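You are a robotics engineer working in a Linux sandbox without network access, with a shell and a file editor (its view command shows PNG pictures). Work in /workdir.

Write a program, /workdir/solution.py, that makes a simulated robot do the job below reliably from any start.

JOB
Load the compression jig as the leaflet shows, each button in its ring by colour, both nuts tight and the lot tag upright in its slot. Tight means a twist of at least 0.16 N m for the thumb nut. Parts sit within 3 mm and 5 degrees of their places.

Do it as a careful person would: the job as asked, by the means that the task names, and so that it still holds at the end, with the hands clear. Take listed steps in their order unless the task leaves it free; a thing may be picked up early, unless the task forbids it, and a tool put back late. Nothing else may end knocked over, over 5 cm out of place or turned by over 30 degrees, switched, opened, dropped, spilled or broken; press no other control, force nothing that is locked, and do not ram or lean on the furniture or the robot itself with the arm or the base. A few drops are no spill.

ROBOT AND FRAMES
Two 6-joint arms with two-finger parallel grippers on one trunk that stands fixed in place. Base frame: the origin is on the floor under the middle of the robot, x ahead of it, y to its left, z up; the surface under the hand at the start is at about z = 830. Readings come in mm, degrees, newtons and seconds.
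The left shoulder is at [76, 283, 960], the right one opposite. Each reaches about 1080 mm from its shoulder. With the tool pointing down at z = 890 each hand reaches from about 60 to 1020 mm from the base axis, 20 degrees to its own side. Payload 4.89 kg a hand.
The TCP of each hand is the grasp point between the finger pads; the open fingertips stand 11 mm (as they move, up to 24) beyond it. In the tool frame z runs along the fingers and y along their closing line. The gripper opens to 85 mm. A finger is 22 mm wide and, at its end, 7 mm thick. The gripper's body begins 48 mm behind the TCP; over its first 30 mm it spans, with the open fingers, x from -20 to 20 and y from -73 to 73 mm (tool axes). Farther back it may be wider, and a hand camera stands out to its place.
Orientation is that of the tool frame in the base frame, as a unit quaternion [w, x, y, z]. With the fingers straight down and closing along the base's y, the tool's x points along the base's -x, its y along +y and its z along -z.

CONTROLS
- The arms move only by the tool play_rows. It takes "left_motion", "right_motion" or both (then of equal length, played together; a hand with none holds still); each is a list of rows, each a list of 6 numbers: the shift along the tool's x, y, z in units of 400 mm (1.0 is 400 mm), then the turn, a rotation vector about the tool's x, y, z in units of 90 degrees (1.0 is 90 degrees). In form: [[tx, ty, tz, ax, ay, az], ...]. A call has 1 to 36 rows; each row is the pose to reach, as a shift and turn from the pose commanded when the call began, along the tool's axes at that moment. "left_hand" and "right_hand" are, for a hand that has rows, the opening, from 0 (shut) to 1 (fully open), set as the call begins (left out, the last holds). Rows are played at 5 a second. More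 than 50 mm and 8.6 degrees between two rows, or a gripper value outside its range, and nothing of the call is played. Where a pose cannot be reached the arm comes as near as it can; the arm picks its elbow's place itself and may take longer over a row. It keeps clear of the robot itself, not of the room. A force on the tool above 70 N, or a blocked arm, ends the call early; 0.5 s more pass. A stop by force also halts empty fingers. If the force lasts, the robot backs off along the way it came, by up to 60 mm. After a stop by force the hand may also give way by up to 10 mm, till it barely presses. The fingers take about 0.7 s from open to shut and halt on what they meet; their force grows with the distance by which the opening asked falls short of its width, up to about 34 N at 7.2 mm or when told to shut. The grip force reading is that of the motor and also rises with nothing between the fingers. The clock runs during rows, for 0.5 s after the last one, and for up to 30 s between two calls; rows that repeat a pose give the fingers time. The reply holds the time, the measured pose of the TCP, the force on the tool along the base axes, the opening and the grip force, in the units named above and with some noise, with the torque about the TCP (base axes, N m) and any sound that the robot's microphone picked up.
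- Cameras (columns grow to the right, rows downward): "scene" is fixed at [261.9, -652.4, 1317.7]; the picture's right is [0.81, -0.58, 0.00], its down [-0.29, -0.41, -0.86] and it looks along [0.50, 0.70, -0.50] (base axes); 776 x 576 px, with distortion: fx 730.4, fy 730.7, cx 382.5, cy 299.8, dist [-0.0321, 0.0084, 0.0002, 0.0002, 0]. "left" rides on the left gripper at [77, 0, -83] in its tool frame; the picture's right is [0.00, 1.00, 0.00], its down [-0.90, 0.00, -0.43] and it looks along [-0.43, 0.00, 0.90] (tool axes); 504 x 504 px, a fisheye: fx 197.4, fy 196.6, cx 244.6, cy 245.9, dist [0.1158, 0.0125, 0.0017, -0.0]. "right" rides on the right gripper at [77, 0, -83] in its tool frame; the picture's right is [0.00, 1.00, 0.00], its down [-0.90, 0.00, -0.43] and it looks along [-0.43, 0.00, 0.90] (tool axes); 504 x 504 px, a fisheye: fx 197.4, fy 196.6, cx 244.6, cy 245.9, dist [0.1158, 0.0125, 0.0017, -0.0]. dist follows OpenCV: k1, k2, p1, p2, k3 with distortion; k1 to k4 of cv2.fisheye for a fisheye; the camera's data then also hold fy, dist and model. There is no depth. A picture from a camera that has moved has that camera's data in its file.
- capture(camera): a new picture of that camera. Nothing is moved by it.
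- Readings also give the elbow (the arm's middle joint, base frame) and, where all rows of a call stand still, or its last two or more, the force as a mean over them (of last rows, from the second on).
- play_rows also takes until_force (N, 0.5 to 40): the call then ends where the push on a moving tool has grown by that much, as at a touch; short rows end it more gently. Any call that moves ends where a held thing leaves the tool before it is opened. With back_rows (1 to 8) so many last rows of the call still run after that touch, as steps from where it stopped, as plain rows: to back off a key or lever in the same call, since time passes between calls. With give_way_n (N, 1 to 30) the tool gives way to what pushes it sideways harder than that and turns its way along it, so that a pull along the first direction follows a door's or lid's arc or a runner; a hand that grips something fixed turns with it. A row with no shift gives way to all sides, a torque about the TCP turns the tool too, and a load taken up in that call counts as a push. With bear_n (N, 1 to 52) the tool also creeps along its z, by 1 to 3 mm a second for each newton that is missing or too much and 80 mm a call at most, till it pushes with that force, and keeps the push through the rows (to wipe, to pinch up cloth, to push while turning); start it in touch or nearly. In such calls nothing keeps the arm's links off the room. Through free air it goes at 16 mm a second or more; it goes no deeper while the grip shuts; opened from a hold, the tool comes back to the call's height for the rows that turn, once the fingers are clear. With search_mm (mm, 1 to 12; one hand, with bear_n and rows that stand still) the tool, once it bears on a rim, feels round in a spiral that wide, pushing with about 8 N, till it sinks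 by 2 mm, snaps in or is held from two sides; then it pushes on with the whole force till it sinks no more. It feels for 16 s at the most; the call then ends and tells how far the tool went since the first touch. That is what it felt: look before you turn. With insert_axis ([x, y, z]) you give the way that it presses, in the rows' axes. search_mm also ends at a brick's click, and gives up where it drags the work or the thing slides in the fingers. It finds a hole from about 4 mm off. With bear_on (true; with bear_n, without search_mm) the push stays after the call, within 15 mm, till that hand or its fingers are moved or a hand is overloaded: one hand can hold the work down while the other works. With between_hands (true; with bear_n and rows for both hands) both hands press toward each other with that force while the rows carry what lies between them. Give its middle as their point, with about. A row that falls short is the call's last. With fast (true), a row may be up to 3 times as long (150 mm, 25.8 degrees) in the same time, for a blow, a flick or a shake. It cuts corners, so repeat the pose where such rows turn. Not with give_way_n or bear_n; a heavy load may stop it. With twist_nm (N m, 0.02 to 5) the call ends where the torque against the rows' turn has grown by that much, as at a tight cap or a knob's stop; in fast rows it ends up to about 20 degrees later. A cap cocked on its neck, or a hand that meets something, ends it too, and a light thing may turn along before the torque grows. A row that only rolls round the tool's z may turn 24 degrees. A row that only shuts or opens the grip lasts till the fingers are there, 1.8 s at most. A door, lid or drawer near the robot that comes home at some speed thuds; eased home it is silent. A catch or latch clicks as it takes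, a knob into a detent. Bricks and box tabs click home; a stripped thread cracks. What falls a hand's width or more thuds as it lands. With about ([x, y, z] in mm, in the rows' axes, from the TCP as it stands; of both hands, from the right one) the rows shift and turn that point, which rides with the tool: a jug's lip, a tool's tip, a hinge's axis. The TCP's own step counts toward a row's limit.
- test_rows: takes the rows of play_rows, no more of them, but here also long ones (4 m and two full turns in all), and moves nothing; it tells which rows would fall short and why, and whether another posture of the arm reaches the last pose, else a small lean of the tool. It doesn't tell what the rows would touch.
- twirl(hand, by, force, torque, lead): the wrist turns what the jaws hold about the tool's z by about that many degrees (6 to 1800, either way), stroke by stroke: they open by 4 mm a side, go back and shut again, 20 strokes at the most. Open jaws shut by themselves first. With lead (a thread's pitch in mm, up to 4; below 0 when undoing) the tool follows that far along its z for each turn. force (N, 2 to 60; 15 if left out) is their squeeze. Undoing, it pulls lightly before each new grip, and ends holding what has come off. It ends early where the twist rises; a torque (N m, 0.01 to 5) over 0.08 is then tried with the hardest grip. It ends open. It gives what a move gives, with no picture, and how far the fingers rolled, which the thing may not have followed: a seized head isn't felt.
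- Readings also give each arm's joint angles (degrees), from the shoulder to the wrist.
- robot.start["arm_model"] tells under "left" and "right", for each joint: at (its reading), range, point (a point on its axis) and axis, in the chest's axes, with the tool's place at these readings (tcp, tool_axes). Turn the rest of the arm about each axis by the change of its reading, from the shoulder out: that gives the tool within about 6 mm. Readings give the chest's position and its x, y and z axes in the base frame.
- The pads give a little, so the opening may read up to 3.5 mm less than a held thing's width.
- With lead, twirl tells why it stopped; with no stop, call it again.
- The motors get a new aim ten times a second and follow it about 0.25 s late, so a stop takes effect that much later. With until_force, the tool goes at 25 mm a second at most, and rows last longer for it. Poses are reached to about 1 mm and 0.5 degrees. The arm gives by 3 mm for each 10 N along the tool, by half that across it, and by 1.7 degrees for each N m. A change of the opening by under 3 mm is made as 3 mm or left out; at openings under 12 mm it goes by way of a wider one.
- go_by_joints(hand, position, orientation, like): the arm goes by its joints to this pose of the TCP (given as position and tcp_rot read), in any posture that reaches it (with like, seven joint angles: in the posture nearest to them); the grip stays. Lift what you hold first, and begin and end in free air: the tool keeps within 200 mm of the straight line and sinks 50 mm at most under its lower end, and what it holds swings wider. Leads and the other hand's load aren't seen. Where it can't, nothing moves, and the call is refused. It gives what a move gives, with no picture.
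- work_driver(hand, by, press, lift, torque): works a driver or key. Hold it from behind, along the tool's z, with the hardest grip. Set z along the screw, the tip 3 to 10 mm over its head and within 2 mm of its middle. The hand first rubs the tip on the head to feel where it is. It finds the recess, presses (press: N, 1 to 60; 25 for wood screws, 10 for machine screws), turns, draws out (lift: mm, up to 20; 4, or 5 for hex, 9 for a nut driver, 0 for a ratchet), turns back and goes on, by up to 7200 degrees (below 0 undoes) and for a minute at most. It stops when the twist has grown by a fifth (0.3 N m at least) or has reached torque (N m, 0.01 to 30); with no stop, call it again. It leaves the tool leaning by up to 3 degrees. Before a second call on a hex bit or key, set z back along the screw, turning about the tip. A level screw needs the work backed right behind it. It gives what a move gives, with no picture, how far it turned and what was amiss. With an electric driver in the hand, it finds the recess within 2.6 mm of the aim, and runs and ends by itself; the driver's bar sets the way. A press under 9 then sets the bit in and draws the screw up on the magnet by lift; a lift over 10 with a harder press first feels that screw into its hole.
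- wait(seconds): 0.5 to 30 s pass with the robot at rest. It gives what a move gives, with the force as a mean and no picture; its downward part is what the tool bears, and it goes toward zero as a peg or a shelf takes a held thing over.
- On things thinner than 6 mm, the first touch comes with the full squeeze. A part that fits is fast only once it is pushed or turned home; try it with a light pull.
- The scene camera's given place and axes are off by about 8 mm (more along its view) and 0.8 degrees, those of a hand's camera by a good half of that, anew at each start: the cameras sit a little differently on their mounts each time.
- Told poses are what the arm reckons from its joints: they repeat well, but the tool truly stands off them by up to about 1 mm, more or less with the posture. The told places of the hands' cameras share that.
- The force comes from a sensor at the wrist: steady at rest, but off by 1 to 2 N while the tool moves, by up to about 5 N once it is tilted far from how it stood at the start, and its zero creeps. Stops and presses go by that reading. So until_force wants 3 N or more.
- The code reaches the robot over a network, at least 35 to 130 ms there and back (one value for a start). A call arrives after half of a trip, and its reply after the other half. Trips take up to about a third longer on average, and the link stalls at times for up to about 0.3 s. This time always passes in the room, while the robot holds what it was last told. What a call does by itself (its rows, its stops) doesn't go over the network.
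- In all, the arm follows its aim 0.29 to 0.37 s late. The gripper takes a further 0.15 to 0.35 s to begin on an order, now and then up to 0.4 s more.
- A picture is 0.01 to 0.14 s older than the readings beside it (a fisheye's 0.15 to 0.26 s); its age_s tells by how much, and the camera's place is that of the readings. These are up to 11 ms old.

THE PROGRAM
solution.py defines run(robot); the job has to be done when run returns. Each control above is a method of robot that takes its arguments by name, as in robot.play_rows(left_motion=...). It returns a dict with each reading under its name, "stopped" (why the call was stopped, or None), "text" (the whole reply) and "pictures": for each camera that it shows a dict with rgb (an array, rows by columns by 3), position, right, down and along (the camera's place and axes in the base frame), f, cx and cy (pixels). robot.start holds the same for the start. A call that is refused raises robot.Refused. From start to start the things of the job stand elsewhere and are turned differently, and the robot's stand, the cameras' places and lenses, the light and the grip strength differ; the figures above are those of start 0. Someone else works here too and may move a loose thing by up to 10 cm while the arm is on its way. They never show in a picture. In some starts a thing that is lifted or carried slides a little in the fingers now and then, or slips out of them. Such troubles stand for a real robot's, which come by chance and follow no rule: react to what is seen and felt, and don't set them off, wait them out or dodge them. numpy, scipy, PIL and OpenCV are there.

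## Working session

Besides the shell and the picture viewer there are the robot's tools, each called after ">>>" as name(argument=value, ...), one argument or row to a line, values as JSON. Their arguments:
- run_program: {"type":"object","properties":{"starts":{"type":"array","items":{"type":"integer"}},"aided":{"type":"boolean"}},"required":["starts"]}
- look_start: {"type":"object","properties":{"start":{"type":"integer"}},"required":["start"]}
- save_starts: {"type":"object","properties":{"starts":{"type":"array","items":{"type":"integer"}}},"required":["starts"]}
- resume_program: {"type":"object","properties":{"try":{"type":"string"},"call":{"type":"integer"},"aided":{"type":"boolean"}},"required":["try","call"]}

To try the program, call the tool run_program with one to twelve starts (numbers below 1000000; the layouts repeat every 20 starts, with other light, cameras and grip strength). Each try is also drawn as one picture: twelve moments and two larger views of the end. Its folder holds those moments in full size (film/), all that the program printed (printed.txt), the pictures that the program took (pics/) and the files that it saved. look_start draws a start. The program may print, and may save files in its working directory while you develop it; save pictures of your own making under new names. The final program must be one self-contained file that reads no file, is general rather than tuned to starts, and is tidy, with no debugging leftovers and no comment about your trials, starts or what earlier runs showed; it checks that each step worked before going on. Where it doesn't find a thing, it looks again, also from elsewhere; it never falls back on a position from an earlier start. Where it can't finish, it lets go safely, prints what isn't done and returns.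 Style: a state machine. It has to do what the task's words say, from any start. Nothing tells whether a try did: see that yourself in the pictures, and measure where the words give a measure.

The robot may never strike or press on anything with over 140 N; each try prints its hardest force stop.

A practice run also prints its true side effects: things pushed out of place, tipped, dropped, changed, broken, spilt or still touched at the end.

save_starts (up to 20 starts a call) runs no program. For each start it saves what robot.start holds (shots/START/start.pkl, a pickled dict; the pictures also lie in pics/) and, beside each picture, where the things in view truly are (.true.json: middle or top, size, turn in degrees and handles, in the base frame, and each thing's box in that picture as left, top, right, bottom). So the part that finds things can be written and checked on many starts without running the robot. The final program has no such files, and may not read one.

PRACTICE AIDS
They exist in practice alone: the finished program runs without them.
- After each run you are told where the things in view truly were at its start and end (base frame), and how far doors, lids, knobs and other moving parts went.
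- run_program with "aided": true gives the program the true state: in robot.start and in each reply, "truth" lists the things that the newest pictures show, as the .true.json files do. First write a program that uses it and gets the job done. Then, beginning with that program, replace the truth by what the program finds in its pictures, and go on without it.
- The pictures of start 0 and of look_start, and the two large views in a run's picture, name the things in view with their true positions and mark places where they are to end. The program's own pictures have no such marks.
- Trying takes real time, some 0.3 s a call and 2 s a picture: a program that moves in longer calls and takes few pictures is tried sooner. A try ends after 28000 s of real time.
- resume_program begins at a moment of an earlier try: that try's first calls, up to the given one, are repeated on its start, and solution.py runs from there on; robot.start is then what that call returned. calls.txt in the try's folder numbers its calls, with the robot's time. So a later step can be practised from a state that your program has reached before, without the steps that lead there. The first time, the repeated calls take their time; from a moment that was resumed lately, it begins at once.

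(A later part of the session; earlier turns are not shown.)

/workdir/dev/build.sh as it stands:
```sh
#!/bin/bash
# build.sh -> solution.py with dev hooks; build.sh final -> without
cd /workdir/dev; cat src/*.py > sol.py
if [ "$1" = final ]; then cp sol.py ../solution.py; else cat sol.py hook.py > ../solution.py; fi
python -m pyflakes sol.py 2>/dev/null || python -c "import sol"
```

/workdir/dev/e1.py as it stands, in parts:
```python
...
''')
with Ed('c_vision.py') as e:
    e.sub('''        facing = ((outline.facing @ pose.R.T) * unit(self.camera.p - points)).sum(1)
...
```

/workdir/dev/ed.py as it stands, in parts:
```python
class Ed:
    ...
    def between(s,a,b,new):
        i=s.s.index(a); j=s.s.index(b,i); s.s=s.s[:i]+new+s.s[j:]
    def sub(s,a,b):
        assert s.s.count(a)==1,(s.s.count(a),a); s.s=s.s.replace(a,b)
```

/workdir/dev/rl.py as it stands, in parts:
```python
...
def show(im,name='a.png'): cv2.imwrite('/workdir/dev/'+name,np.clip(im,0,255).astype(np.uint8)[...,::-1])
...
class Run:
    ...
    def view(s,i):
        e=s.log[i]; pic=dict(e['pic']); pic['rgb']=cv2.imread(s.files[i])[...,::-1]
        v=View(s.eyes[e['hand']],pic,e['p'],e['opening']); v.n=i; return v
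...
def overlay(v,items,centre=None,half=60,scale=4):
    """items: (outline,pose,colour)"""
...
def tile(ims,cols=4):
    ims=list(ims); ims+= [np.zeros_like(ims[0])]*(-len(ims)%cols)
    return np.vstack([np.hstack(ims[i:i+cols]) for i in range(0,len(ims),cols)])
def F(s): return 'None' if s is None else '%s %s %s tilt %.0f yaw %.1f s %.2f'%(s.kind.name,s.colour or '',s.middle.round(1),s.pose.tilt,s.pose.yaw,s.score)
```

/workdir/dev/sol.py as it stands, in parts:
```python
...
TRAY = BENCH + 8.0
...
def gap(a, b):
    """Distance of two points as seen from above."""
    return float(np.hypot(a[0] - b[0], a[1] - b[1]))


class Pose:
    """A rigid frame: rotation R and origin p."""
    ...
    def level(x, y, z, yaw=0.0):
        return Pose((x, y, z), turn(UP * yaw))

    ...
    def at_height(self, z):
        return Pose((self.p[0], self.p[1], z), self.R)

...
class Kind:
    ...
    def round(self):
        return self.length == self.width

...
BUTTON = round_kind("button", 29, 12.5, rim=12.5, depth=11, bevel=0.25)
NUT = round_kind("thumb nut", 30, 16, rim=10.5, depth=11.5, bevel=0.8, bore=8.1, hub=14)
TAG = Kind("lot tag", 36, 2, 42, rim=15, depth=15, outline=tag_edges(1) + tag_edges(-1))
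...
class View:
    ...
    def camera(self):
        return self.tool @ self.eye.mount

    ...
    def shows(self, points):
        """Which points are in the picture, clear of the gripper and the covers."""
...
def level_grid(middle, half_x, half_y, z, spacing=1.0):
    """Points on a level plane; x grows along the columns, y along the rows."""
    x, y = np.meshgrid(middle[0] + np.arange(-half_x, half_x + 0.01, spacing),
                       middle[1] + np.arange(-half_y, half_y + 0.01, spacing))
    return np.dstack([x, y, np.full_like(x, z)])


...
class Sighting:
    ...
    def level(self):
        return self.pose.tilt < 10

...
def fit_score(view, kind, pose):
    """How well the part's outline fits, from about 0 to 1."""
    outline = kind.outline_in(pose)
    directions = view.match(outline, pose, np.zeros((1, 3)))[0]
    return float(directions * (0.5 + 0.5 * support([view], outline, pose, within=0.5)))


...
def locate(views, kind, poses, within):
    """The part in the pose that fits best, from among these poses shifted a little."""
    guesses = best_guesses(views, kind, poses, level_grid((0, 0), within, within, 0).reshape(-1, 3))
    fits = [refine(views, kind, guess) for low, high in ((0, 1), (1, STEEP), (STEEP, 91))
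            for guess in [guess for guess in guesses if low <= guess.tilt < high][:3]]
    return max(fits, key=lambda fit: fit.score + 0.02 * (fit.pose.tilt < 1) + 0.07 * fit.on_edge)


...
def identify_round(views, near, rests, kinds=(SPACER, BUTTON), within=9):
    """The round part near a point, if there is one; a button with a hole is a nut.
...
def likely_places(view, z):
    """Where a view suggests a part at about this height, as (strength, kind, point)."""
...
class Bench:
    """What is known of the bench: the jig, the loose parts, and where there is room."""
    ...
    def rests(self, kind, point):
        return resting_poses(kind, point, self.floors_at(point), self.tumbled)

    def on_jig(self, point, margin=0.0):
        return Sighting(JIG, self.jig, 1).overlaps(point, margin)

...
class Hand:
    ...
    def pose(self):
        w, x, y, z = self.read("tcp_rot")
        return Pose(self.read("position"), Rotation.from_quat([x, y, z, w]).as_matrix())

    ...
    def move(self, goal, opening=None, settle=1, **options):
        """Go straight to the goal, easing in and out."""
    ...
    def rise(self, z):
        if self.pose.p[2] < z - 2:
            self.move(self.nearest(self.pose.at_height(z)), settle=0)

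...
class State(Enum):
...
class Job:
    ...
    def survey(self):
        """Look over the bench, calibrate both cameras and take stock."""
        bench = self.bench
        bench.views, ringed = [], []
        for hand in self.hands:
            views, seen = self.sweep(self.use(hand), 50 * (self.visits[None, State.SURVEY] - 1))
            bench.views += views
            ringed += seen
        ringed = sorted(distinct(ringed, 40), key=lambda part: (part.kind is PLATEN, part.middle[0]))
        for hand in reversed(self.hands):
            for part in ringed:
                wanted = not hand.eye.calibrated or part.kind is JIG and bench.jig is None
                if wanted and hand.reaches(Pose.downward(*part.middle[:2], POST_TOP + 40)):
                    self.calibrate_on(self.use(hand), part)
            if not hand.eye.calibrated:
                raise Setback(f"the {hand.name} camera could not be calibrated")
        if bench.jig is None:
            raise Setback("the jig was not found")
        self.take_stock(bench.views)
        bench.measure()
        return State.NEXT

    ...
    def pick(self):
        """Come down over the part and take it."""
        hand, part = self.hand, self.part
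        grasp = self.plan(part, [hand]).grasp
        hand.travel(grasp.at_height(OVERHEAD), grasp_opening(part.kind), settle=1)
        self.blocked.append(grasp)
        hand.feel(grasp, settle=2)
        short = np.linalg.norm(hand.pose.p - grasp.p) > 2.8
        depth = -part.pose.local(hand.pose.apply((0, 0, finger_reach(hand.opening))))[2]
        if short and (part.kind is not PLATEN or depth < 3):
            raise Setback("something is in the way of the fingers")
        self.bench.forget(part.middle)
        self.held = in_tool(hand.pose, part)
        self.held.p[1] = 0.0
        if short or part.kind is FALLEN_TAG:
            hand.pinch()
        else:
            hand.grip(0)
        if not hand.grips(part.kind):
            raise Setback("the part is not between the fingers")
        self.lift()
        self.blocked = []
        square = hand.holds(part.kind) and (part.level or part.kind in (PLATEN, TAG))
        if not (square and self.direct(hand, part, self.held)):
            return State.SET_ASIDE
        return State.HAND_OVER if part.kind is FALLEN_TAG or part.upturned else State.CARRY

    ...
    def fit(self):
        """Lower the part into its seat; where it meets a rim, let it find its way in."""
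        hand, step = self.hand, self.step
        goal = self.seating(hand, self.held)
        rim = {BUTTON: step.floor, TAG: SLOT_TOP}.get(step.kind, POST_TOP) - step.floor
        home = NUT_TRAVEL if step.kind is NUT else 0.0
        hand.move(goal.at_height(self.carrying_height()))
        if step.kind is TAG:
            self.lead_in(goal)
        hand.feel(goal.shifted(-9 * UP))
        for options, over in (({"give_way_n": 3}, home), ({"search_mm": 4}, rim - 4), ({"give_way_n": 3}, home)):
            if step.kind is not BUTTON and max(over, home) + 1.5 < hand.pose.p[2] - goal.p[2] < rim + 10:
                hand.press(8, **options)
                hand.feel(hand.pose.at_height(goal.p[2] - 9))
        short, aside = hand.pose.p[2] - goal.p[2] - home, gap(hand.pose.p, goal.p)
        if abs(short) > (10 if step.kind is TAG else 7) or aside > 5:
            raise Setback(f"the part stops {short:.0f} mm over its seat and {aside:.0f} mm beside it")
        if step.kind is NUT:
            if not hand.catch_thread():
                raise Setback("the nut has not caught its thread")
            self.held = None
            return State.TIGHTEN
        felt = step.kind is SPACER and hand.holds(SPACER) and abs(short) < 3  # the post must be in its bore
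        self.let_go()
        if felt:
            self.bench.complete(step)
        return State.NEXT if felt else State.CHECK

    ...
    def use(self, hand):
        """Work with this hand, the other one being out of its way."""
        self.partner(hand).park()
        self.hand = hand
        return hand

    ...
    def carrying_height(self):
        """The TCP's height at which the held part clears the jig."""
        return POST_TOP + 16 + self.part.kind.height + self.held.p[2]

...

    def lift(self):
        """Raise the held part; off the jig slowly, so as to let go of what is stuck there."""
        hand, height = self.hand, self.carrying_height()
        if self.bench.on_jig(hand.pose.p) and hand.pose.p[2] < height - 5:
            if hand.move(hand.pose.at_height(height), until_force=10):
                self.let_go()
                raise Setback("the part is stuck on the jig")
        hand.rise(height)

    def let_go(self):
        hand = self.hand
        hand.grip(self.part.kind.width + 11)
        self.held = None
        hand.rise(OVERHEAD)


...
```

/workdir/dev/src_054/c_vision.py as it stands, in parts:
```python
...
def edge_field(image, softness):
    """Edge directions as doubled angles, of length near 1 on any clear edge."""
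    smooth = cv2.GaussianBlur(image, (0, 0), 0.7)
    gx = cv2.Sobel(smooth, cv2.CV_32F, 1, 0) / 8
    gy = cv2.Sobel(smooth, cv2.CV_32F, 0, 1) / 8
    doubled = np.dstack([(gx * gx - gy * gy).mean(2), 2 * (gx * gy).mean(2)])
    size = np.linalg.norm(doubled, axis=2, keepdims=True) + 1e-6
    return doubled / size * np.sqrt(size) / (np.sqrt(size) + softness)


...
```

```bash
cd /workdir && grep -n "^==" runs/055_start87/trace.txt | sed -n 1,30p | cut -c1-120; awk 'NR>=60 && NR<=260' runs/055_start87/trace.txt | grep -v "play_" | cut -c1-200
```

```text
1:== SURVEY [None] view 0 cpu 0
58:== NEXT [None] view 34 cpu 99
59:== FIND [spacer at -66 mm, 0 mm over the base] view 34 cpu 99
65:== PICK [spacer at -66 mm, 0 mm over the base] view 36 cpu 100
71:== CARRY [spacer at -66 mm, 0 mm over the base] view 36 cpu 100
76:== FIT [spacer at -66 mm, 0 mm over the base] view 37 cpu 100
81:== NEXT [spacer at -66 mm, 0 mm over the base] view 37 cpu 100
82:== FIND [spacer at +66 mm, 0 mm over the base] view 37 cpu 100
86:== PICK [spacer at +66 mm, 0 mm over the base] view 39 cpu 100
92:== CARRY [spacer at +66 mm, 0 mm over the base] view 39 cpu 100
97:== FIT [spacer at +66 mm, 0 mm over the base] view 40 cpu 100
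102:== NEXT [spacer at +66 mm, 0 mm over the base] view 40 cpu 100
103:== FIND [pink button at -36 mm, 0 mm over the base] view 40 cpu 100
107:== PICK [pink button at -36 mm, 0 mm over the base] view 42 cpu 100
113:== CARRY [pink button at -36 mm, 0 mm over the base] view 42 cpu 101
118:== FIT [pink button at -36 mm, 0 mm over the base] view 43 cpu 101
123:== CHECK [pink button at -36 mm, 0 mm over the base] view 43 cpu 101
128:== NEXT [pink button at -36 mm, 0 mm over the base] view 45 cpu 101
129:== FIND [white button at +0 mm, 0 mm over the base] view 45 cpu 101
136:== FIND [white button at +0 mm, 0 mm over the base] view 49 cpu 101
137:== SEARCH [white button at +0 mm, 0 mm over the base] view 49 cpu 101
178:== NEXT [white button at +0 mm, 0 mm over the base] view 73 cpu 218
179:== FIND [white button at +0 mm, 0 mm over the base] view 73 cpu 218
180:== SEARCH [white button at +0 mm, 0 mm over the base] view 73 cpu 218
217:== NEXT [white button at +0 mm, 0 mm over the base] view 93 cpu 305
218:== FIND [white button at +0 mm, 0 mm over the base] view 93 cpu 305
219:== SEARCH [white button at +0 mm, 0 mm over the base] view 93 cpu 305
261:== NEXT [white button at +0 mm, 0 mm over the base] view 117 cpu 422
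262:== FIND [white button at +0 mm, 0 mm over the base] view 117 cpu 422
269:== PICK [white button at +0 mm, 0 mm over the base] view 121 cpu 423
    identify_round -> spacer  [778.9 448.5 834.4] tilt 0 yaw 0.9 s 0.79
== PICK [spacer at -66 mm, 0 mm over the base] view 36 cpu 100
  held [-0.   0.  16.1] tilt 0.0
== CARRY [spacer at -66 mm, 0 mm over the base] view 36 cpu 100
    locate_held -> spacer  [780.4 115.6 922.8] tilt 3 yaw 90.3 s 0.41
    jig True 0.90 [779.6  49.8] -90.04 truth [([781.0, 116.0, 923.0], 0)]
  held [-0.1  0.4 15.4] tilt 0.3
== FIT [spacer at -66 mm, 0 mm over the base] view 37 cpu 100
== NEXT [spacer at -66 mm, 0 mm over the base] view 37 cpu 100
== FIND [spacer at +66 mm, 0 mm over the base] view 37 cpu 100
    identify_round -> spacer  [653.  314.1 834.3] tilt 0 yaw 0.0 s 0.82
== PICK [spacer at +66 mm, 0 mm over the base] view 39 cpu 100
  held [ 0.3  0.  15.6] tilt 0.2
== CARRY [spacer at +66 mm, 0 mm over the base] view 39 cpu 100
    locate_held -> spacer  [778.7 -16.3 923.3] tilt 3 yaw 89.5 s 0.20
    jig True 1.00 [779.6  49.8] -90.04 truth [([779.0, -16.0, 924.0], 1)]
  held [ 0.1  0.  15.9] tilt 0.4
== FIT [spacer at +66 mm, 0 mm over the base] view 40 cpu 100
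== NEXT [spacer at +66 mm, 0 mm over the base] view 40 cpu 100
== FIND [pink button at -36 mm, 0 mm over the base] view 40 cpu 100
    identify_round -> button pink [853.9 289.7 844. ] tilt 0 yaw -4.9 s 0.67
== PICK [pink button at -36 mm, 0 mm over the base] view 42 cpu 100
  held [ 0.6  0.  12.8] tilt 0.3
== CARRY [pink button at -36 mm, 0 mm over the base] view 42 cpu 101
    locate_held -> button  [780.   86.2 922.8] tilt 0 yaw 89.8 s 0.45
    jig True 0.95 [779.6  49.8] -90.04 truth [([780.0, 86.0, 924.0], 0)]
  held [ 0.6  0.3 13.6] tilt 0.6
== FIT [pink button at -36 mm, 0 mm over the base] view 43 cpu 101
== CHECK [pink button at -36 mm, 0 mm over the base] view 43 cpu 101
    jig True 0.94 [779.7  49.8] -90.11 truth []
    locate_seated -> button  [780.   85.8 854.2] tilt 0 yaw -90.1 s 0.44
== NEXT [pink button at -36 mm, 0 mm over the base] view 45 cpu 101
== FIND [white button at +0 mm, 0 mm over the base] view 45 cpu 101
    identify_round -> None
== FIND [white button at +0 mm, 0 mm over the base] view 49 cpu 101
== SEARCH [white button at +0 mm, 0 mm over the base] view 49 cpu 101
  jig [779.7  49.8 848. ] -90.11
  stock spacer  [733.6 127.2 837. ] tilt 16 yaw 0.5 s 0.20
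  stock platen  [ 782.9 -163.9  849.8] tilt 0 yaw 89.5 s 0.98
  stock platen  [ 870.8 -164.4  848.7] tilt 0 yaw -90.6 s 0.93
  stock button green [938.4 335.2 836.1] tilt 0 yaw 0.0 s 0.82
  stock thumb nut  [ 679.  -295.9  840.3] tilt 0 yaw -0.0 s 0.79
  stock spacer  [889.5 125.8 834.5] tilt 0 yaw -3.8 s 0.76
  stock thumb nut  [ 770.5 -403.2  840.6] tilt 0 yaw 0.2 s 0.75
  stock button red [717.1 186.9 844.2] tilt 0 yaw -0.0 s 0.66
  stock lot tag  [ 877.4 -289.3  872.8] tilt 0 yaw -0.4 s 0.62
  stock button yellow [844.  202.9 844.1] tilt 0 yaw 10.7 s 0.59
  stock button blue [748.2 331.9 844.3] tilt 0 yaw 0.7 s 0.56
  stock spacer  [690.2 294.9 838.2] tilt 38 yaw 0.2 s 0.32
  stock spacer  [ 872.6 -235.2  842.6] tilt 47 yaw -3.2 s 0.21
== NEXT [white button at +0 mm, 0 mm over the base] view 73 cpu 218
== FIND [white button at +0 mm, 0 mm over the base] view 73 cpu 218
== SEARCH [white button at +0 mm, 0 mm over the base] view 73 cpu 218
  jig [779.7  49.8 848. ] -90.11
  stock spacer  [733.6 127.2 837. ] tilt 16 yaw 0.5 s 0.20
  stock spacer  [ 872.6 -235.2  842.6] tilt 47 yaw -3.2 s 0.21
  stock platen  [ 782.6 -163.6  849. ] tilt 0 yaw 89.4 s 0.99
  stock platen  [ 870.7 -164.4  850.1] tilt 0 yaw 89.2 s 0.99
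  stock thumb nut  [ 770.2 -403.2  840.2] tilt 0 yaw 2.6 s 0.79
  stock thumb nut  [ 678.9 -295.7  840.2] tilt 0 yaw -0.4 s 0.76
  stock button green [938.  335.7 836.1] tilt 0 yaw 2.4 s 0.74
  stock button red [717.3 187.  844.1] tilt 0 yaw -0.2 s 0.69
  stock button blue [748.4 332.4 844.4] tilt 0 yaw 3.1 s 0.59
  stock spacer  [890.  125.7 834.3] tilt 0 yaw -0.0 s 0.58
  stock button yellow [843.9 203.4 844.1] tilt 0 yaw 5.3 s 0.57
  stock lot tag  [ 877.4 -289.8  871.6] tilt 0 yaw -1.2 s 0.57
  stock spacer  [690.1 295.2 838.7] tilt 37 yaw 0.1 s 0.28
== NEXT [white button at +0 mm, 0 mm over the base] view 93 cpu 305
== FIND [white button at +0 mm, 0 mm over the base] view 93 cpu 305
== SEARCH [white button at +0 mm, 0 mm over the base] view 93 cpu 305
  jig [779.7  49.8 848. ] -90.11
  stock spacer  [ 872.6 -235.2  842.6] tilt 47 yaw -3.2 s 0.21
  stock button blue [748.4 332.4 844.4] tilt 0 yaw 3.1 s 0.59
  stock platen  [ 782.5 -163.3  849.4] tilt 0 yaw 89.4 s 0.99
  stock platen  [ 870.8 -164.7  848.5] tilt 0 yaw -90.7 s 0.99
  stock button green [938.5 335.1 836.1] tilt 0 yaw -0.6 s 0.84
  stock thumb nut  [ 678.8 -296.1  840.2] tilt 0 yaw 1.0 s 0.78
  stock spacer  [890.  125.6 834.4] tilt 0 yaw -3.1 s 0.69
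  stock button pink [716.8 187.1 844.2] tilt 0 yaw 1.3 s 0.64
  stock thumb nut  [ 770.3 -403.2  840.4] tilt 0 yaw -0.4 s 0.62
  stock lot tag  [ 877.3 -289.2  872.3] tilt 0 yaw -0.5 s 0.53
  stock button yellow [844.  203.2 844.2] tilt 0 yaw -16.6 s 0.51
  stock button white [743.7 254.7 844.4] tilt 0 yaw 30.5 s 0.42
  stock spacer  [690.8 294.9 839.1] tilt 42 yaw -0.2 s 0.30
  stock spacer  [736.  126.5 856.1] tilt 50 yaw -0.0 s 0.20
```

```bash
cd /workdir && sed -n 40,58p runs/055_start87/trace.txt | cut -c1-150; sed -n 129,137p runs/055_start87/trace.txt | cut -c1-150;  sed -n 262,290p runs/055_start87/trace.txt | cut -c1-150; cat dev/rl.py
```

```text
   72 play_ l [742.    6.4 946.2] w 85.3 F [ 0.3 -0.2 -0.2]   
  jig [779.6  49.8 848. ] -90.04
  stock platen  [ 782.8 -163.4  849.1] tilt 0 yaw 89.3 s 1.00
  stock platen  [ 871.2 -164.4  850. ] tilt 0 yaw 89.4 s 0.95
  stock button green [938.5 335.3 836. ] tilt 0 yaw -4.2 s 0.84
  stock thumb nut  [ 770.3 -403.3  840.4] tilt 0 yaw -0.2 s 0.76
  stock thumb nut  [ 678.7 -295.9  840.1] tilt 0 yaw 0.1 s 0.76
  stock spacer  [778.6 449.  834.7] tilt 0 yaw 5.6 s 0.75
  stock spacer  [652.7 314.5 834.6] tilt 0 yaw 19.0 s 0.71
  stock spacer  [890.  125.7 834.4] tilt 0 yaw -1.8 s 0.66
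  stock button red [717.  186.6 844.1] tilt 0 yaw 2.8 s 0.63
  stock lot tag  [ 877.4 -289.3  872.4] tilt 0 yaw 0.7 s 0.60
  stock button pink [853.3 290.3 844.1] tilt 0 yaw -17.3 s 0.56
  stock button yellow [844.2 202.9 844.1] tilt 0 yaw -25.7 s 0.46
  stock button blue [748.1 332.1 844.1] tilt 0 yaw 2.3 s 0.41
  stock spacer  [690.3 294.2 838. ] tilt 42 yaw 0.1 s 0.29
  stock spacer  [ 867.1 -100.9  863.6] tilt 53 yaw 18.6 s 0.22
  stock spacer  [733.6 127.2 837. ] tilt 16 yaw 0.5 s 0.20
== NEXT [None] view 34 cpu 99
== FIND [white button at +0 mm, 0 mm over the base] view 45 cpu 101
   122 play_ l [ 431.8  401.5 1079.6] w 85.3 F [-0.1 -0.3 -0.5]   
   123 play_ r [ 867.  -100.8  965.7] w 85.3 F [-0.6 -0.5  0.3]   
   125 play_ r [ 867.2 -101.   966.2] w 85.3 F [ 0.  -0.3  0.8]   
   127 play_ r [ 867.  -100.9  965.9] w 85.3 F [ 0.  -0.4  0.3]   
   129 play_ r [ 867.  -100.8  965.9] w 85.3 F [0.  0.  0.4]   
    identify_round -> None
== FIND [white button at +0 mm, 0 mm over the base] view 49 cpu 101
== SEARCH [white button at +0 mm, 0 mm over the base] view 49 cpu 101
== FIND [white button at +0 mm, 0 mm over the base] view 117 cpu 422
   273 play_ r [ 430.3 -400.4 1079.1] w 85.3 F [-0.4  0.   0.2]   
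   274 play_ l [744.5 256.  965.6] w 85.3 F [-0.1 -0.3 -0.6]   
   276 play_ l [743.2 255.3 965.3] w 85.3 F [-0.5 -1.1  0.2]   
   278 play_ l [743.5 254.7 966.1] w 85.3 F [ 0.2 -0.9 -0.6]   
   280 play_ l [743.8 254.7 966.1] w 85.3 F [ 0.  -1.1 -0.7]   
    identify_round -> button white [744.8 255.5 844.3] tilt 0 yaw 31.5 s 0.44
== PICK [white button at +0 mm, 0 mm over the base] view 121 cpu 423
   282 play_ l [745.1 255.3 966. ] w 43.3 F [-0.3 -0.7  0.1]   
   283 play_ l [745.3 255.3 862.8] w 43.3 F [ 0.1 -1.3 -0.4] {'until_force': 4.0}  
   284 play_ l [745.3 255.3 863. ] w 27.6 F [-0.6 -1.5  0.1]   
   285 play_ l [744.7 255.2 942. ] w 27.6 F [-0.1  0.1 -0.5]   
  held [ 0.5  0.  12.2] tilt 0.2
== CARRY [white button at +0 mm, 0 mm over the base] view 121 cpu 423
   286 play_ l [780.   50.2 940.8] w 27.6 F [ 0.2 -0.4  0. ]   
    locate_held -> button  [779.9  49.9 921.6] tilt 0 yaw 89.7 s 0.39
    jig True 1.00 [779.7  49.8] -90.11 truth [([780.0, 50.0, 922.0], 1)]
  held [ 0.4  0.2 12.9] tilt 0.5
== FIT [white button at +0 mm, 0 mm over the base] view 122 cpu 423
   288 play_ l [780.   50.2 942.8] w 27.6 F [ 0.5 -0.2 -0.1]   
   289 play_ l [779.9  50.6 873.2] w 27.6 F [0.1 0.  1.1] {'until_force': 4.0}  TOUCH
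   290 play_ l [779.9  50.6 873.2] w 40.5 F [ 0.1 -0.4  0.2]   
   291 play_ l [779.5  50.5 965.1] w 40.5 F [ 0.9 -0.9 -0.2]   
== CHECK [white button at +0 mm, 0 mm over the base] view 122 cpu 423
   292 play_ l [779.1  49.6 966.8] w 85.3 F [ 0.1 -0.1 -0.1]   
   294 play_ l [780.1  49.9 965.5] w 85.3 F [ 0.1 -0.7 -0.4]   
    jig True 0.94 [779.7  49.9] -90.12 truth []
    locate_seated -> button  [779.4  50.5 854.7] tilt 0 yaw -90.1 s 0.54
    locate_seated -> button  [779.9  85.9 854.4] tilt 0 yaw -90.1 s 0.36
"""offline loader for runs made with hook.py"""
import pickle, glob, os, json, time, sys
from sol import *
np.set_printoptions(precision=2,suppress=True,linewidth=200)
def show(im,name='a.png'): cv2.imwrite('/workdir/dev/'+name,np.clip(im,0,255).astype(np.uint8)[...,::-1])
def rundir(r):
    return r if os.path.isdir(r) else sorted(glob.glob('/workdir/runs/%s*'%r))[-1]
class Run:
    def __init__(s,r):
        s.dir=rundir(r); s.D=pickle.load(open(s.dir+'/log.pkl','rb')); s.log=s.D['log']
        s.files=sorted([f for f in glob.glob(s.dir+'/pics/*.png') if not os.path.basename(f).startswith('000_')],key=lambda f:int(os.path.basename(f).split('_')[0]))
        s.files=s.files[len(s.files)-len(s.log):]
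        s.eyes={}
        for h,(t,m) in s.D['eyes'].items():
            e=Eye.__new__(Eye); e.told_mount=Pose(*t); e.mount=Pose(*m); e.calibrated=True; s.eyes[h]=e
        s.jig=s.D['jig'] and Pose(*s.D['jig'])
        s.start=int(s.dir.split('start')[-1])
    def view(s,i):
        e=s.log[i]; pic=dict(e['pic']); pic['rgb']=cv2.imread(s.files[i])[...,::-1]
        v=View(s.eyes[e['hand']],pic,e['p'],e['opening']); v.n=i; return v
    def truth0(s):
        return json.load(open('/workdir/shots/%d/pics/000_scene.true.json'%(s.start%20)))['things']
def overlay(v,items,centre=None,half=60,scale=4):
    """items: (outline,pose,colour)"""
    c=v.project(np.array(centre)) if centre is not None else np.array([252,252])
    x0,y0=int(c[0]-half),int(c[1]-half)
    M=np.array([[scale,0,-x0*scale+scale/2-.5],[0,scale,-y0*scale+scale/2-.5]],float)
    im=cv2.warpAffine(v.image,M,(int(2*half*scale),int(2*half*scale)),flags=cv2.INTER_CUBIC).clip(0,255).astype(np.uint8).copy()
    for o,p,col in items:
        _,px,_=v.draw(o,p)
        for q in px: cv2.circle(im,tuple(np.round(M@np.r_[q,1]).astype(int).tolist()),1,col,-1)
    cv2.putText(im,str(getattr(v,'n','')),(3,14),0,0.5,(255,0,255),1)
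    return im
def tile(ims,cols=4):
    ims=list(ims); ims+= [np.zeros_like(ims[0])]*(-len(ims)%cols)
    return np.vstack([np.hstack(ims[i:i+cols]) for i in range(0,len(ims),cols)])
def F(s): return 'None' if s is None else '%s %s %s tilt %.0f yaw %.1f s %.2f'%(s.kind.name,s.colour or '',s.middle.round(1),s.pose.tilt,s.pose.yaw,s.score)
```

```bash
cd /workdir/dev && cat > w1.py <<'EOF'
from rl import *
r=Run('055_start87')
P=np.array([745,255,844.])
ims=[]
for i in list(range(34))+list(range(49,121)):
    v=r.view(i)
    if gap(v.camera.p,P)<200 and v.shows(level_grid(P,14,14,844,14)).all():
        pl=[(round(float(s),2),k.name) for s,k,p in likely_places(v,TRAY+5) if gap(p,P)<14]
        sc=fit_score(v,BUTTON,Pose.level(744.8,255.3,850.5))
        print(i,r.log[i]['state'],'gap %.0f'%gap(v.camera.p,P),pl,'fit %.2f'%sc)
        ims.append(overlay(v,[],P,40,3))
show(tile(ims[:24],6))
EOF
python w1.py
```

```text
5 survey gap 63 [(0.47, 'button')] fit 0.30
6 survey gap 138 [(0.25, 'spacer'), (0.36, 'button')] fit 0.22
9 survey gap 131 [(0.31, 'spacer'), (0.7, 'button')] fit 0.57
10 survey gap 44 [(0.44, 'button')] fit 0.30
11 survey gap 195 [(0.32, 'spacer'), (0.59, 'button')] fit 0.35
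24 survey gap 137 [(0.32, 'spacer'), (0.64, 'button')] fit 0.35
29 survey gap 141 [(0.3, 'spacer'), (0.56, 'button')] fit 0.34
53 search gap 185 [(0.31, 'spacer'), (0.76, 'button')] fit 0.54
54 search gap 58 [(0.5, 'button')] fit 0.33
55 search gap 153 [(0.25, 'spacer'), (0.42, 'button')] fit 0.31
58 search gap 144 [(0.24, 'spacer'), (0.33, 'button')] fit 0.18
59 search gap 30 [(0.25, 'spacer'), (0.62, 'button')] fit 0.50
60 search gap 180 [(0.34, 'spacer'), (0.82, 'button')] fit 0.62
77 search gap 135 [(0.27, 'spacer'), (0.65, 'button')] fit 0.50
78 search gap 66 [(0.39, 'button')] fit 0.24
98 search gap 87 [(0.27, 'spacer'), (0.65, 'button')] fit 0.50
99 search gap 106 [(0.28, 'button')] fit 0.14
102 search gap 96 [(0.28, 'spacer'), (0.59, 'button')] fit 0.40
103 search gap 73 [(0.25, 'spacer'), (0.59, 'button')] fit 0.47
117 find gap 73 [(0.3, 'spacer'), (0.78, 'button')] fit 0.69
118 find gap 74 [(0.31, 'spacer'), (0.67, 'button')] fit 0.51
119 find gap 74 [(0.31, 'spacer'), (0.67, 'button')] fit 0.49
120 find gap 73 [(0.26, 'spacer'), (0.49, 'button')] fit 0.32
```

View /workdir/dev/a.png

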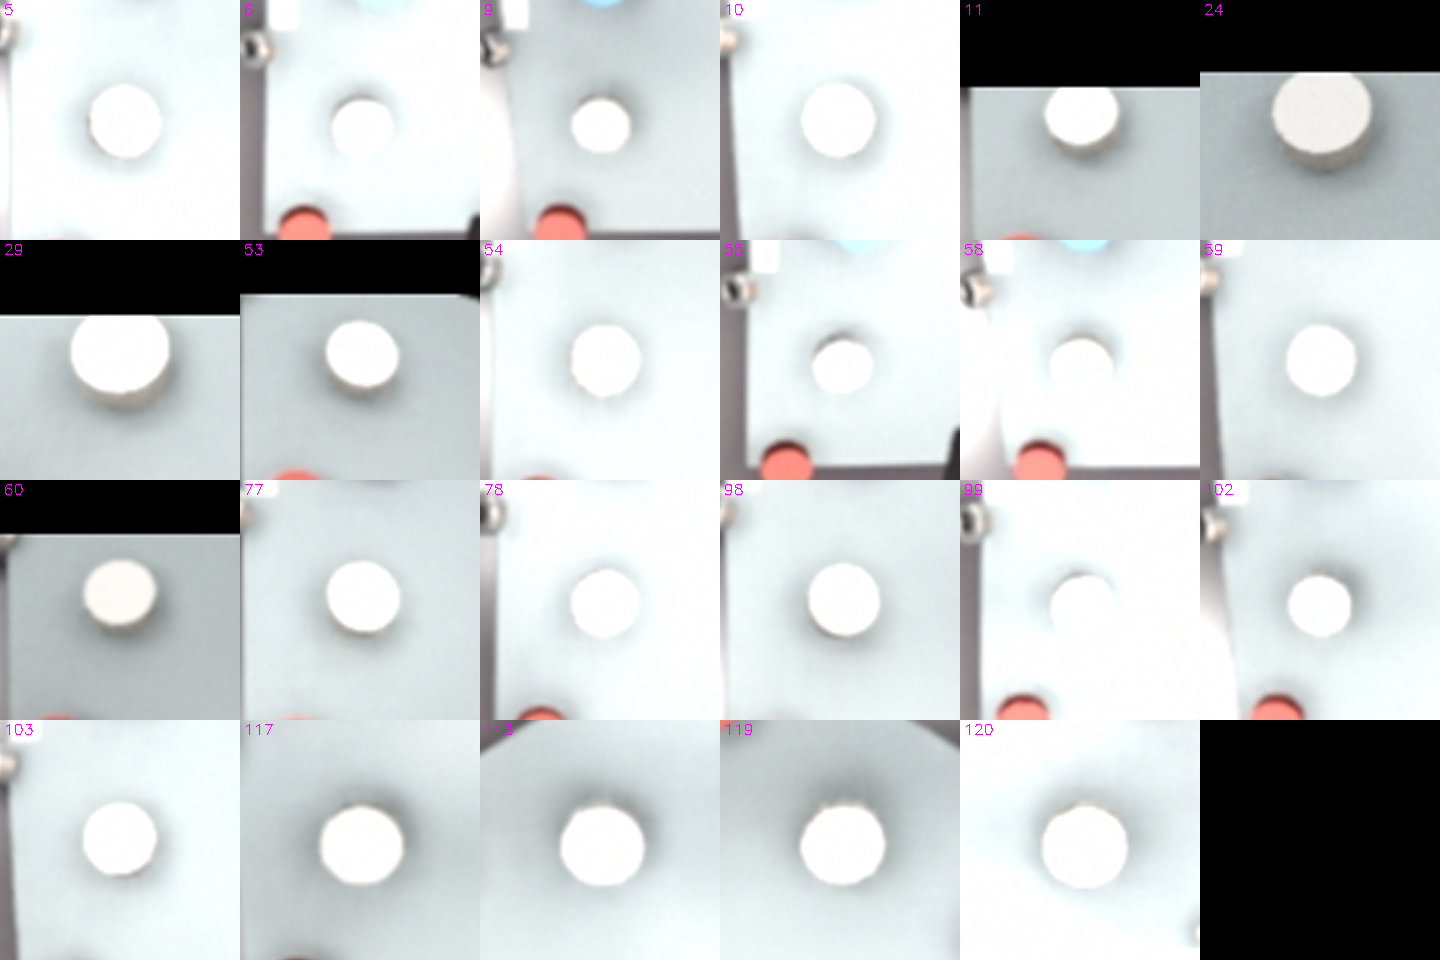

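```bash
cd /workdir/dev && cat u2.py; nproc; ls ../runs | tr '\n' ' '; free -g | head -2
```

```text
# survey precision / recall
from rl import *
KN={'steel spacer':'spacer','test button':'button','thumb nut':'thumb nut','lot tag':'lot tag','platen':'platen'}
def evaluate(name,views,jig,T):
    b=Bench(); b.jig=jig; b.tumbled=bool(os.environ.get("TUM")); t0=time.process_time()
    b.stock=[Sighting(PLATEN,Pose.level(*t['centre'][:2],854,t['yaw']),1) for t in T if t['name']=='platen']
    found=loose_parts(views,b.rests)
    used=set(); out=[]; sc=[]
    for t in T:
        if t['name'] in('platen','compression jig'): continue
        m=[f for f in found if gap(f.middle,t['centre'])<8]
        if not m: out.append('MISS %s %s t%d'%(t['name'],t['centre'],t['tilt'])); continue
        used.add(m[0]); sc.append((round(m[0].score,2),m[0].kind.name[:3],t['tilt']))
        if m[0].kind.name!=KN[t['name']] or abs(m[0].pose.tilt-t['tilt'])>12: out.append('WRONG %s t%d as %s'%(t['name'],t['tilt'],F(m[0])))
    out+=['FP '+F(f) for f in found if f not in used]
    print(name,'cpu %.0f'%(time.process_time()-t0),'low',[(float(a),b,c) for a,b,c in sorted(sc)[:3]],''.join(sorted(f.colour[0] for f in found if f.colour and f in used))); 
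    for o in out: print("    ",o)
    sys.stdout.flush()
def truth(r):
    T={}
    for e in r.log:
        if e['state']=='survey':
            for t in e['truth'] or []: T[(t['name'],tuple(t['centre']))]=t
    return list(T.values()) or r.truth0()
def one(d):
    r=Run(d); V=[r.view(i) for i,e in enumerate(r.log) if e['state']=='survey']
    evaluate(d[-11:],[v for v in V if v.tool.p[2]>1030],r.jig,truth(r))
if __name__=='__main__':
    from multiprocessing import Pool
    cv2.setNumThreads(1)
    ds=[d for a in sys.argv[1:] for d in sorted(glob.glob('/workdir/runs/%s*'%a))]
    with Pool(2) as P: P.map(one,ds,1)
2
002_start0 003_start0 004_start0 005_start12 005_start15 006_start1 006_start10 006_start14 006_start16 006_start17 006_start2 006_start20 006_start4 006_start6 006_start7 007_start20 008_start20 009_start13 010_start13 011_start13 012_start13 013_start13 014_start13 015_start13 016_start13 017_start26 017_start27 017_start32 017_start35 018_start25 018_start33 019_start22 019_start46 019_start53 020_start47 020_start52 020_start55 020_start66 021_start40 021_start41 021_start42 021_start43 021_start44 021_start48 022_start40 023_start40 024_start40 025_start40 026_start42 027_start42 028_start42 029_start48 030_start41 031_start41 032_start48 033_start48 034_start48 035_start43 036_start42 037_start43 038_start43 039_start49 039_start50 039_start51 039_start54 039_start56 039_start57 040_start49 041_start49 042_start45 042_start56 042_start58 042_start59 042_start60 042_start73 043_start45 044_start45 045_start61 045_start62 045_start67 045_start70 045_start80 045_start86 046_start63 046_start64 046_start65 046_start68 046_start69 046_start80 047_start63 048_start64 049_start64 050_start64 051_start68 052_start68 053_start68 054_start68 055_start63 055_start64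 055_start68 055_start82 055_start87 055_start90                total        used        free      shared  buff/cache   available
Mem:               3           0           3           0           0           3
```

```bash
cd /workdir/dev && python - <<'EOF'
from ed import Ed
with Ed('c_vision.py') as e:
    e.sub('''    """Edge directions as doubled angles, of length near 1 on any clear edge."""
    smooth = cv2.GaussianBlur(image, (0, 0), 0.7)
''','''    """Edge directions as doubled angles, of length near 1 on any clear edge; in a glare a faint one will do."""
    smooth = cv2.GaussianBlur(image, (0, 0), 0.7)
    softness = softness * np.clip((255 - smooth.min(2, keepdims=True)) / 25, 0.2, 1)
''')
EOF
./build.sh; cat > w2.py <<'EOF'
from rl import *
r=Run('055_start87')
P=np.array([745,255,844.])
b=Bench(); b.jig=r.jig
for i in list(range(34))+list(range(49,121)):
    v=r.view(i)
    if gap(v.camera.p,P)<200 and v.shows(level_grid(P,14,14,844,14)).all():
        pl=[(round(float(s),2),k.name) for s,k,p in likely_places(v,TRAY+5) if gap(p,P)<14]
        sc=fit_score(v,BUTTON,Pose.level(744.8,255.3,850.5))
        print(i,r.log[i]['state'],'gap %.0f'%gap(v.camera.p,P),pl,'fit %.2f'%sc)
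for ix in ((10,5,9),(59,54,58),(78,77),(103,98,102),(117,118,119,120)):
    print(ix,F(identify_round([r.view(i) for i in ix],P,b.rests,(BUTTON,))),F(locate([r.view(i) for i in ix],BUTTON,b.rests(BUTTON,P),9)))
EOF
python w2.py
```

```text
5 survey gap 63 [(0.28, 'spacer'), (0.65, 'button')] fit 0.43
6 survey gap 138 [(0.28, 'spacer'), (0.53, 'button')] fit 0.34
9 survey gap 131 [(0.36, 'spacer'), (0.8, 'button')] fit 0.62
10 survey gap 44 [(0.28, 'spacer'), (0.63, 'button')] fit 0.44
11 survey gap 195 [(0.35, 'spacer'), (0.62, 'button')] fit 0.36
24 survey gap 137 [(0.33, 'spacer'), (0.64, 'button')] fit 0.35
29 survey gap 141 [(0.34, 'spacer'), (0.61, 'button')] fit 0.37
53 search gap 185 [(0.35, 'spacer'), (0.84, 'button')] fit 0.58
54 search gap 58 [(0.28, 'spacer'), (0.67, 'button')] fit 0.45
55 search gap 153 [(0.3, 'spacer'), (0.61, 'button')] fit 0.43
58 search gap 144 [(0.27, 'spacer'), (0.44, 'button')] fit 0.26
59 search gap 30 [(0.31, 'spacer'), (0.76, 'button')] fit 0.60
60 search gap 180 [(0.37, 'spacer'), (0.84, 'button')] fit 0.63
77 search gap 135 [(0.32, 'spacer'), (0.77, 'button')] fit 0.57
78 search gap 66 [(0.29, 'spacer'), (0.26, 'spacer'), (0.6, 'button')] fit 0.39
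98 search gap 87 [(0.32, 'spacer'), (0.77, 'button')] fit 0.59
99 search gap 106 [(0.25, 'spacer'), (0.39, 'button')] fit 0.23
102 search gap 96 [(0.34, 'spacer'), (0.74, 'button')] fit 0.48
103 search gap 73 [(0.29, 'spacer'), (0.73, 'button')] fit 0.58
117 find gap 73 [(0.34, 'spacer'), (0.85, 'button')] fit 0.71
118 find gap 74 [(0.34, 'spacer'), (0.79, 'button')] fit 0.57
119 find gap 74 [(0.34, 'spacer'), (0.31, 'spacer'), (0.78, 'button')] fit 0.55
120 find gap 73 [(0.29, 'spacer'), (0.66, 'button')] fit 0.44
(10, 5, 9) button white [744.4 255.3 844.2] tilt 0 yaw 0.2 s 0.45 button  [744.4 255.3 844.2] tilt 0 yaw 0.2 s 0.45
(59, 54, 58) button white [744.6 254.  836.5] tilt 0 yaw -0.5 s 0.35 button  [744.6 254.  836.5] tilt 0 yaw -0.5 s 0.35
(78, 77) button white [744.2 255.  844.2] tilt 0 yaw 13.8 s 0.43 button  [744.2 255.  844.2] tilt 0 yaw 13.8 s 0.43
(103, 98, 102) button white [743.9 254.8 844.4] tilt 0 yaw 33.1 s 0.48 button  [743.9 254.8 844.4] tilt 0 yaw 33.1 s 0.48
(117, 118, 119, 120) button white [744.6 255.5 844.3] tilt 0 yaw 34.1 s 0.52 button  [744.6 255.5 844.3] tilt 0 yaw 34.1 s 0.52
```

```bash
cd /workdir/dev && python - <<'EOF'
from ed import Ed
with Ed('h_job.py') as e:
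    e.sub('''        self.lift()
        self.blocked = []
''','''        if not self.lift():
            return State.CHECK
        self.blocked = []
''')
    e.sub('''        self.use(hand)
        self.lift()
''','''        self.use(hand)
        if not self.lift():
            return State.CHECK
''')
    e.between('''    def lift(self):''','''    def let_go(self):''','''    def lift(self):
        """Raise the held part; gives whether it came. What is stuck on the jig is left there."""
        hand, height = self.hand, self.carrying_height()
        if self.bench.on_jig(hand.pose.p) and hand.pose.p[2] < height - 5:
            if hand.move(hand.pose.at_height(height), until_force=10):
                self.let_go()
                return False
        hand.rise(height)
        return True

''')
    e.sub('''        if abs(short) > (10 if step.kind is TAG else 7) or aside > 5:
''','''        if not (-7 if step.kind is NUT else -10) < short < (10 if step.kind is TAG else 7) or aside > 5:
''')
EOF
./build.sh; sed -n '/def lift/,/^def run/p' sol.py; cat ed.py
timeout 570 python u2.py 055_start87 055_start90 055_start82 045_start80 045_start86 045_start62 042_start45 039_start56 2>&1 | cut -c1-170
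```

```text
    def lift(self):
        """Raise the held part; gives whether it came. What is stuck on the jig is left there."""
        hand, height = self.hand, self.carrying_height()
        if self.bench.on_jig(hand.pose.p) and hand.pose.p[2] < height - 5:
            if hand.move(hand.pose.at_height(height), until_force=10):
                self.let_go()
                return False
        hand.rise(height)
        return True

    def let_go(self):
        hand = self.hand
        hand.grip(self.part.kind.width + 11)
        self.held = None
        hand.rise(OVERHEAD)


def run(robot):
class Ed:
    def __init__(s,p): s.p='/workdir/dev/src/'+p; s.s=open(s.p).read()
    def __enter__(s): return s
    def __exit__(s,t,*a):
        if t is None: open(s.p,'w').write(s.s)
    def between(s,a,b,new):
        i=s.s.index(a); j=s.s.index(b,i); s.s=s.s[:i]+new+s.s[j:]
    def sub(s,a,b):
        assert s.s.count(a)==1,(s.s.count(a),a); s.s=s.s.replace(a,b)
055_start87 cpu 70 low [(0.29, 'spa', 43), (0.42, 'but', 0), (0.45, 'but', 0)] bgprwy
     FP spacer  [ 867.1 -100.9  863.6] tilt 53 yaw 18.4 s 0.24
     FP spacer  [733.6 127.2 837. ] tilt 16 yaw 0.5 s 0.20
     FP spacer  [783.8 114.5 859.6] tilt 58 yaw -12.3 s 0.20
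055_start90 cpu 72 low [(0.62, 'lot', 0), (0.71, 'but', 0), (0.72, 'but', 25)] bgprwy
     WRONG steel spacer t0 as spacer  [623.5 102.8 834.4] tilt 13 yaw 0.2 s 0.83
     FP button white [809.7 -85.8 858.2] tilt 23 yaw -3.4 s 0.36
     FP spacer  [811.8 -52.3 857. ] tilt 33 yaw 1.4 s 0.29
045_start80 cpu 59 low [(0.55, 'but', 0), (0.55, 'lot', 0), (0.61, 'thu', 0)] bgprwy
     FP spacer  [791.6 -22.  859.7] tilt 42 yaw 2.0 s 0.28
     FP spacer  [707.3 -19.5 860.7] tilt 41 yaw -1.3 s 0.25
     FP spacer  [ 701.1 -152.9  862.1] tilt 49 yaw 0.1 s 0.20
     FP spacer  [819.3 151.6 852.8] tilt 30 yaw 0.4 s 0.20
055_start82 cpu 67 low [(0.63, 'spa', 0), (0.64, 'but', 0), (0.65, 'thu', 0)] bgprwy
045_start86 cpu 73 low [(0.41, 'thu', 44), (0.58, 'but', 36), (0.6, 'lot', 0)] bgprwy
     FP spacer  [733.7 148.7 854.3] tilt 19 yaw -1.6 s 0.24
     FP spacer  [777.9  27.2 861.9] tilt 55 yaw 0.8 s 0.20
045_start62 cpu 80 low [(0.58, 'spa', 0), (0.6, 'spa', 0), (0.64, 'but', 0)] bgprwy
     FP spacer  [865.7  -5.5 860.8] tilt 40 yaw 6.0 s 0.25
     FP spacer  [764.5 198.4 861. ] tilt 59 yaw 20.4 s 0.24
039_start56 cpu 41 low [(0.34, 'spa', 40), (0.58, 'lot', 0), (0.61, 'but', 0)] bgprwy
042_start45 cpu 54 low [(0.48, 'lot', 0), (0.55, 'but', 0), (0.74, 'but', 0)] bgprwy
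```

```bash
cd /workdir && dev/build.sh
```

```text
(no output)
```

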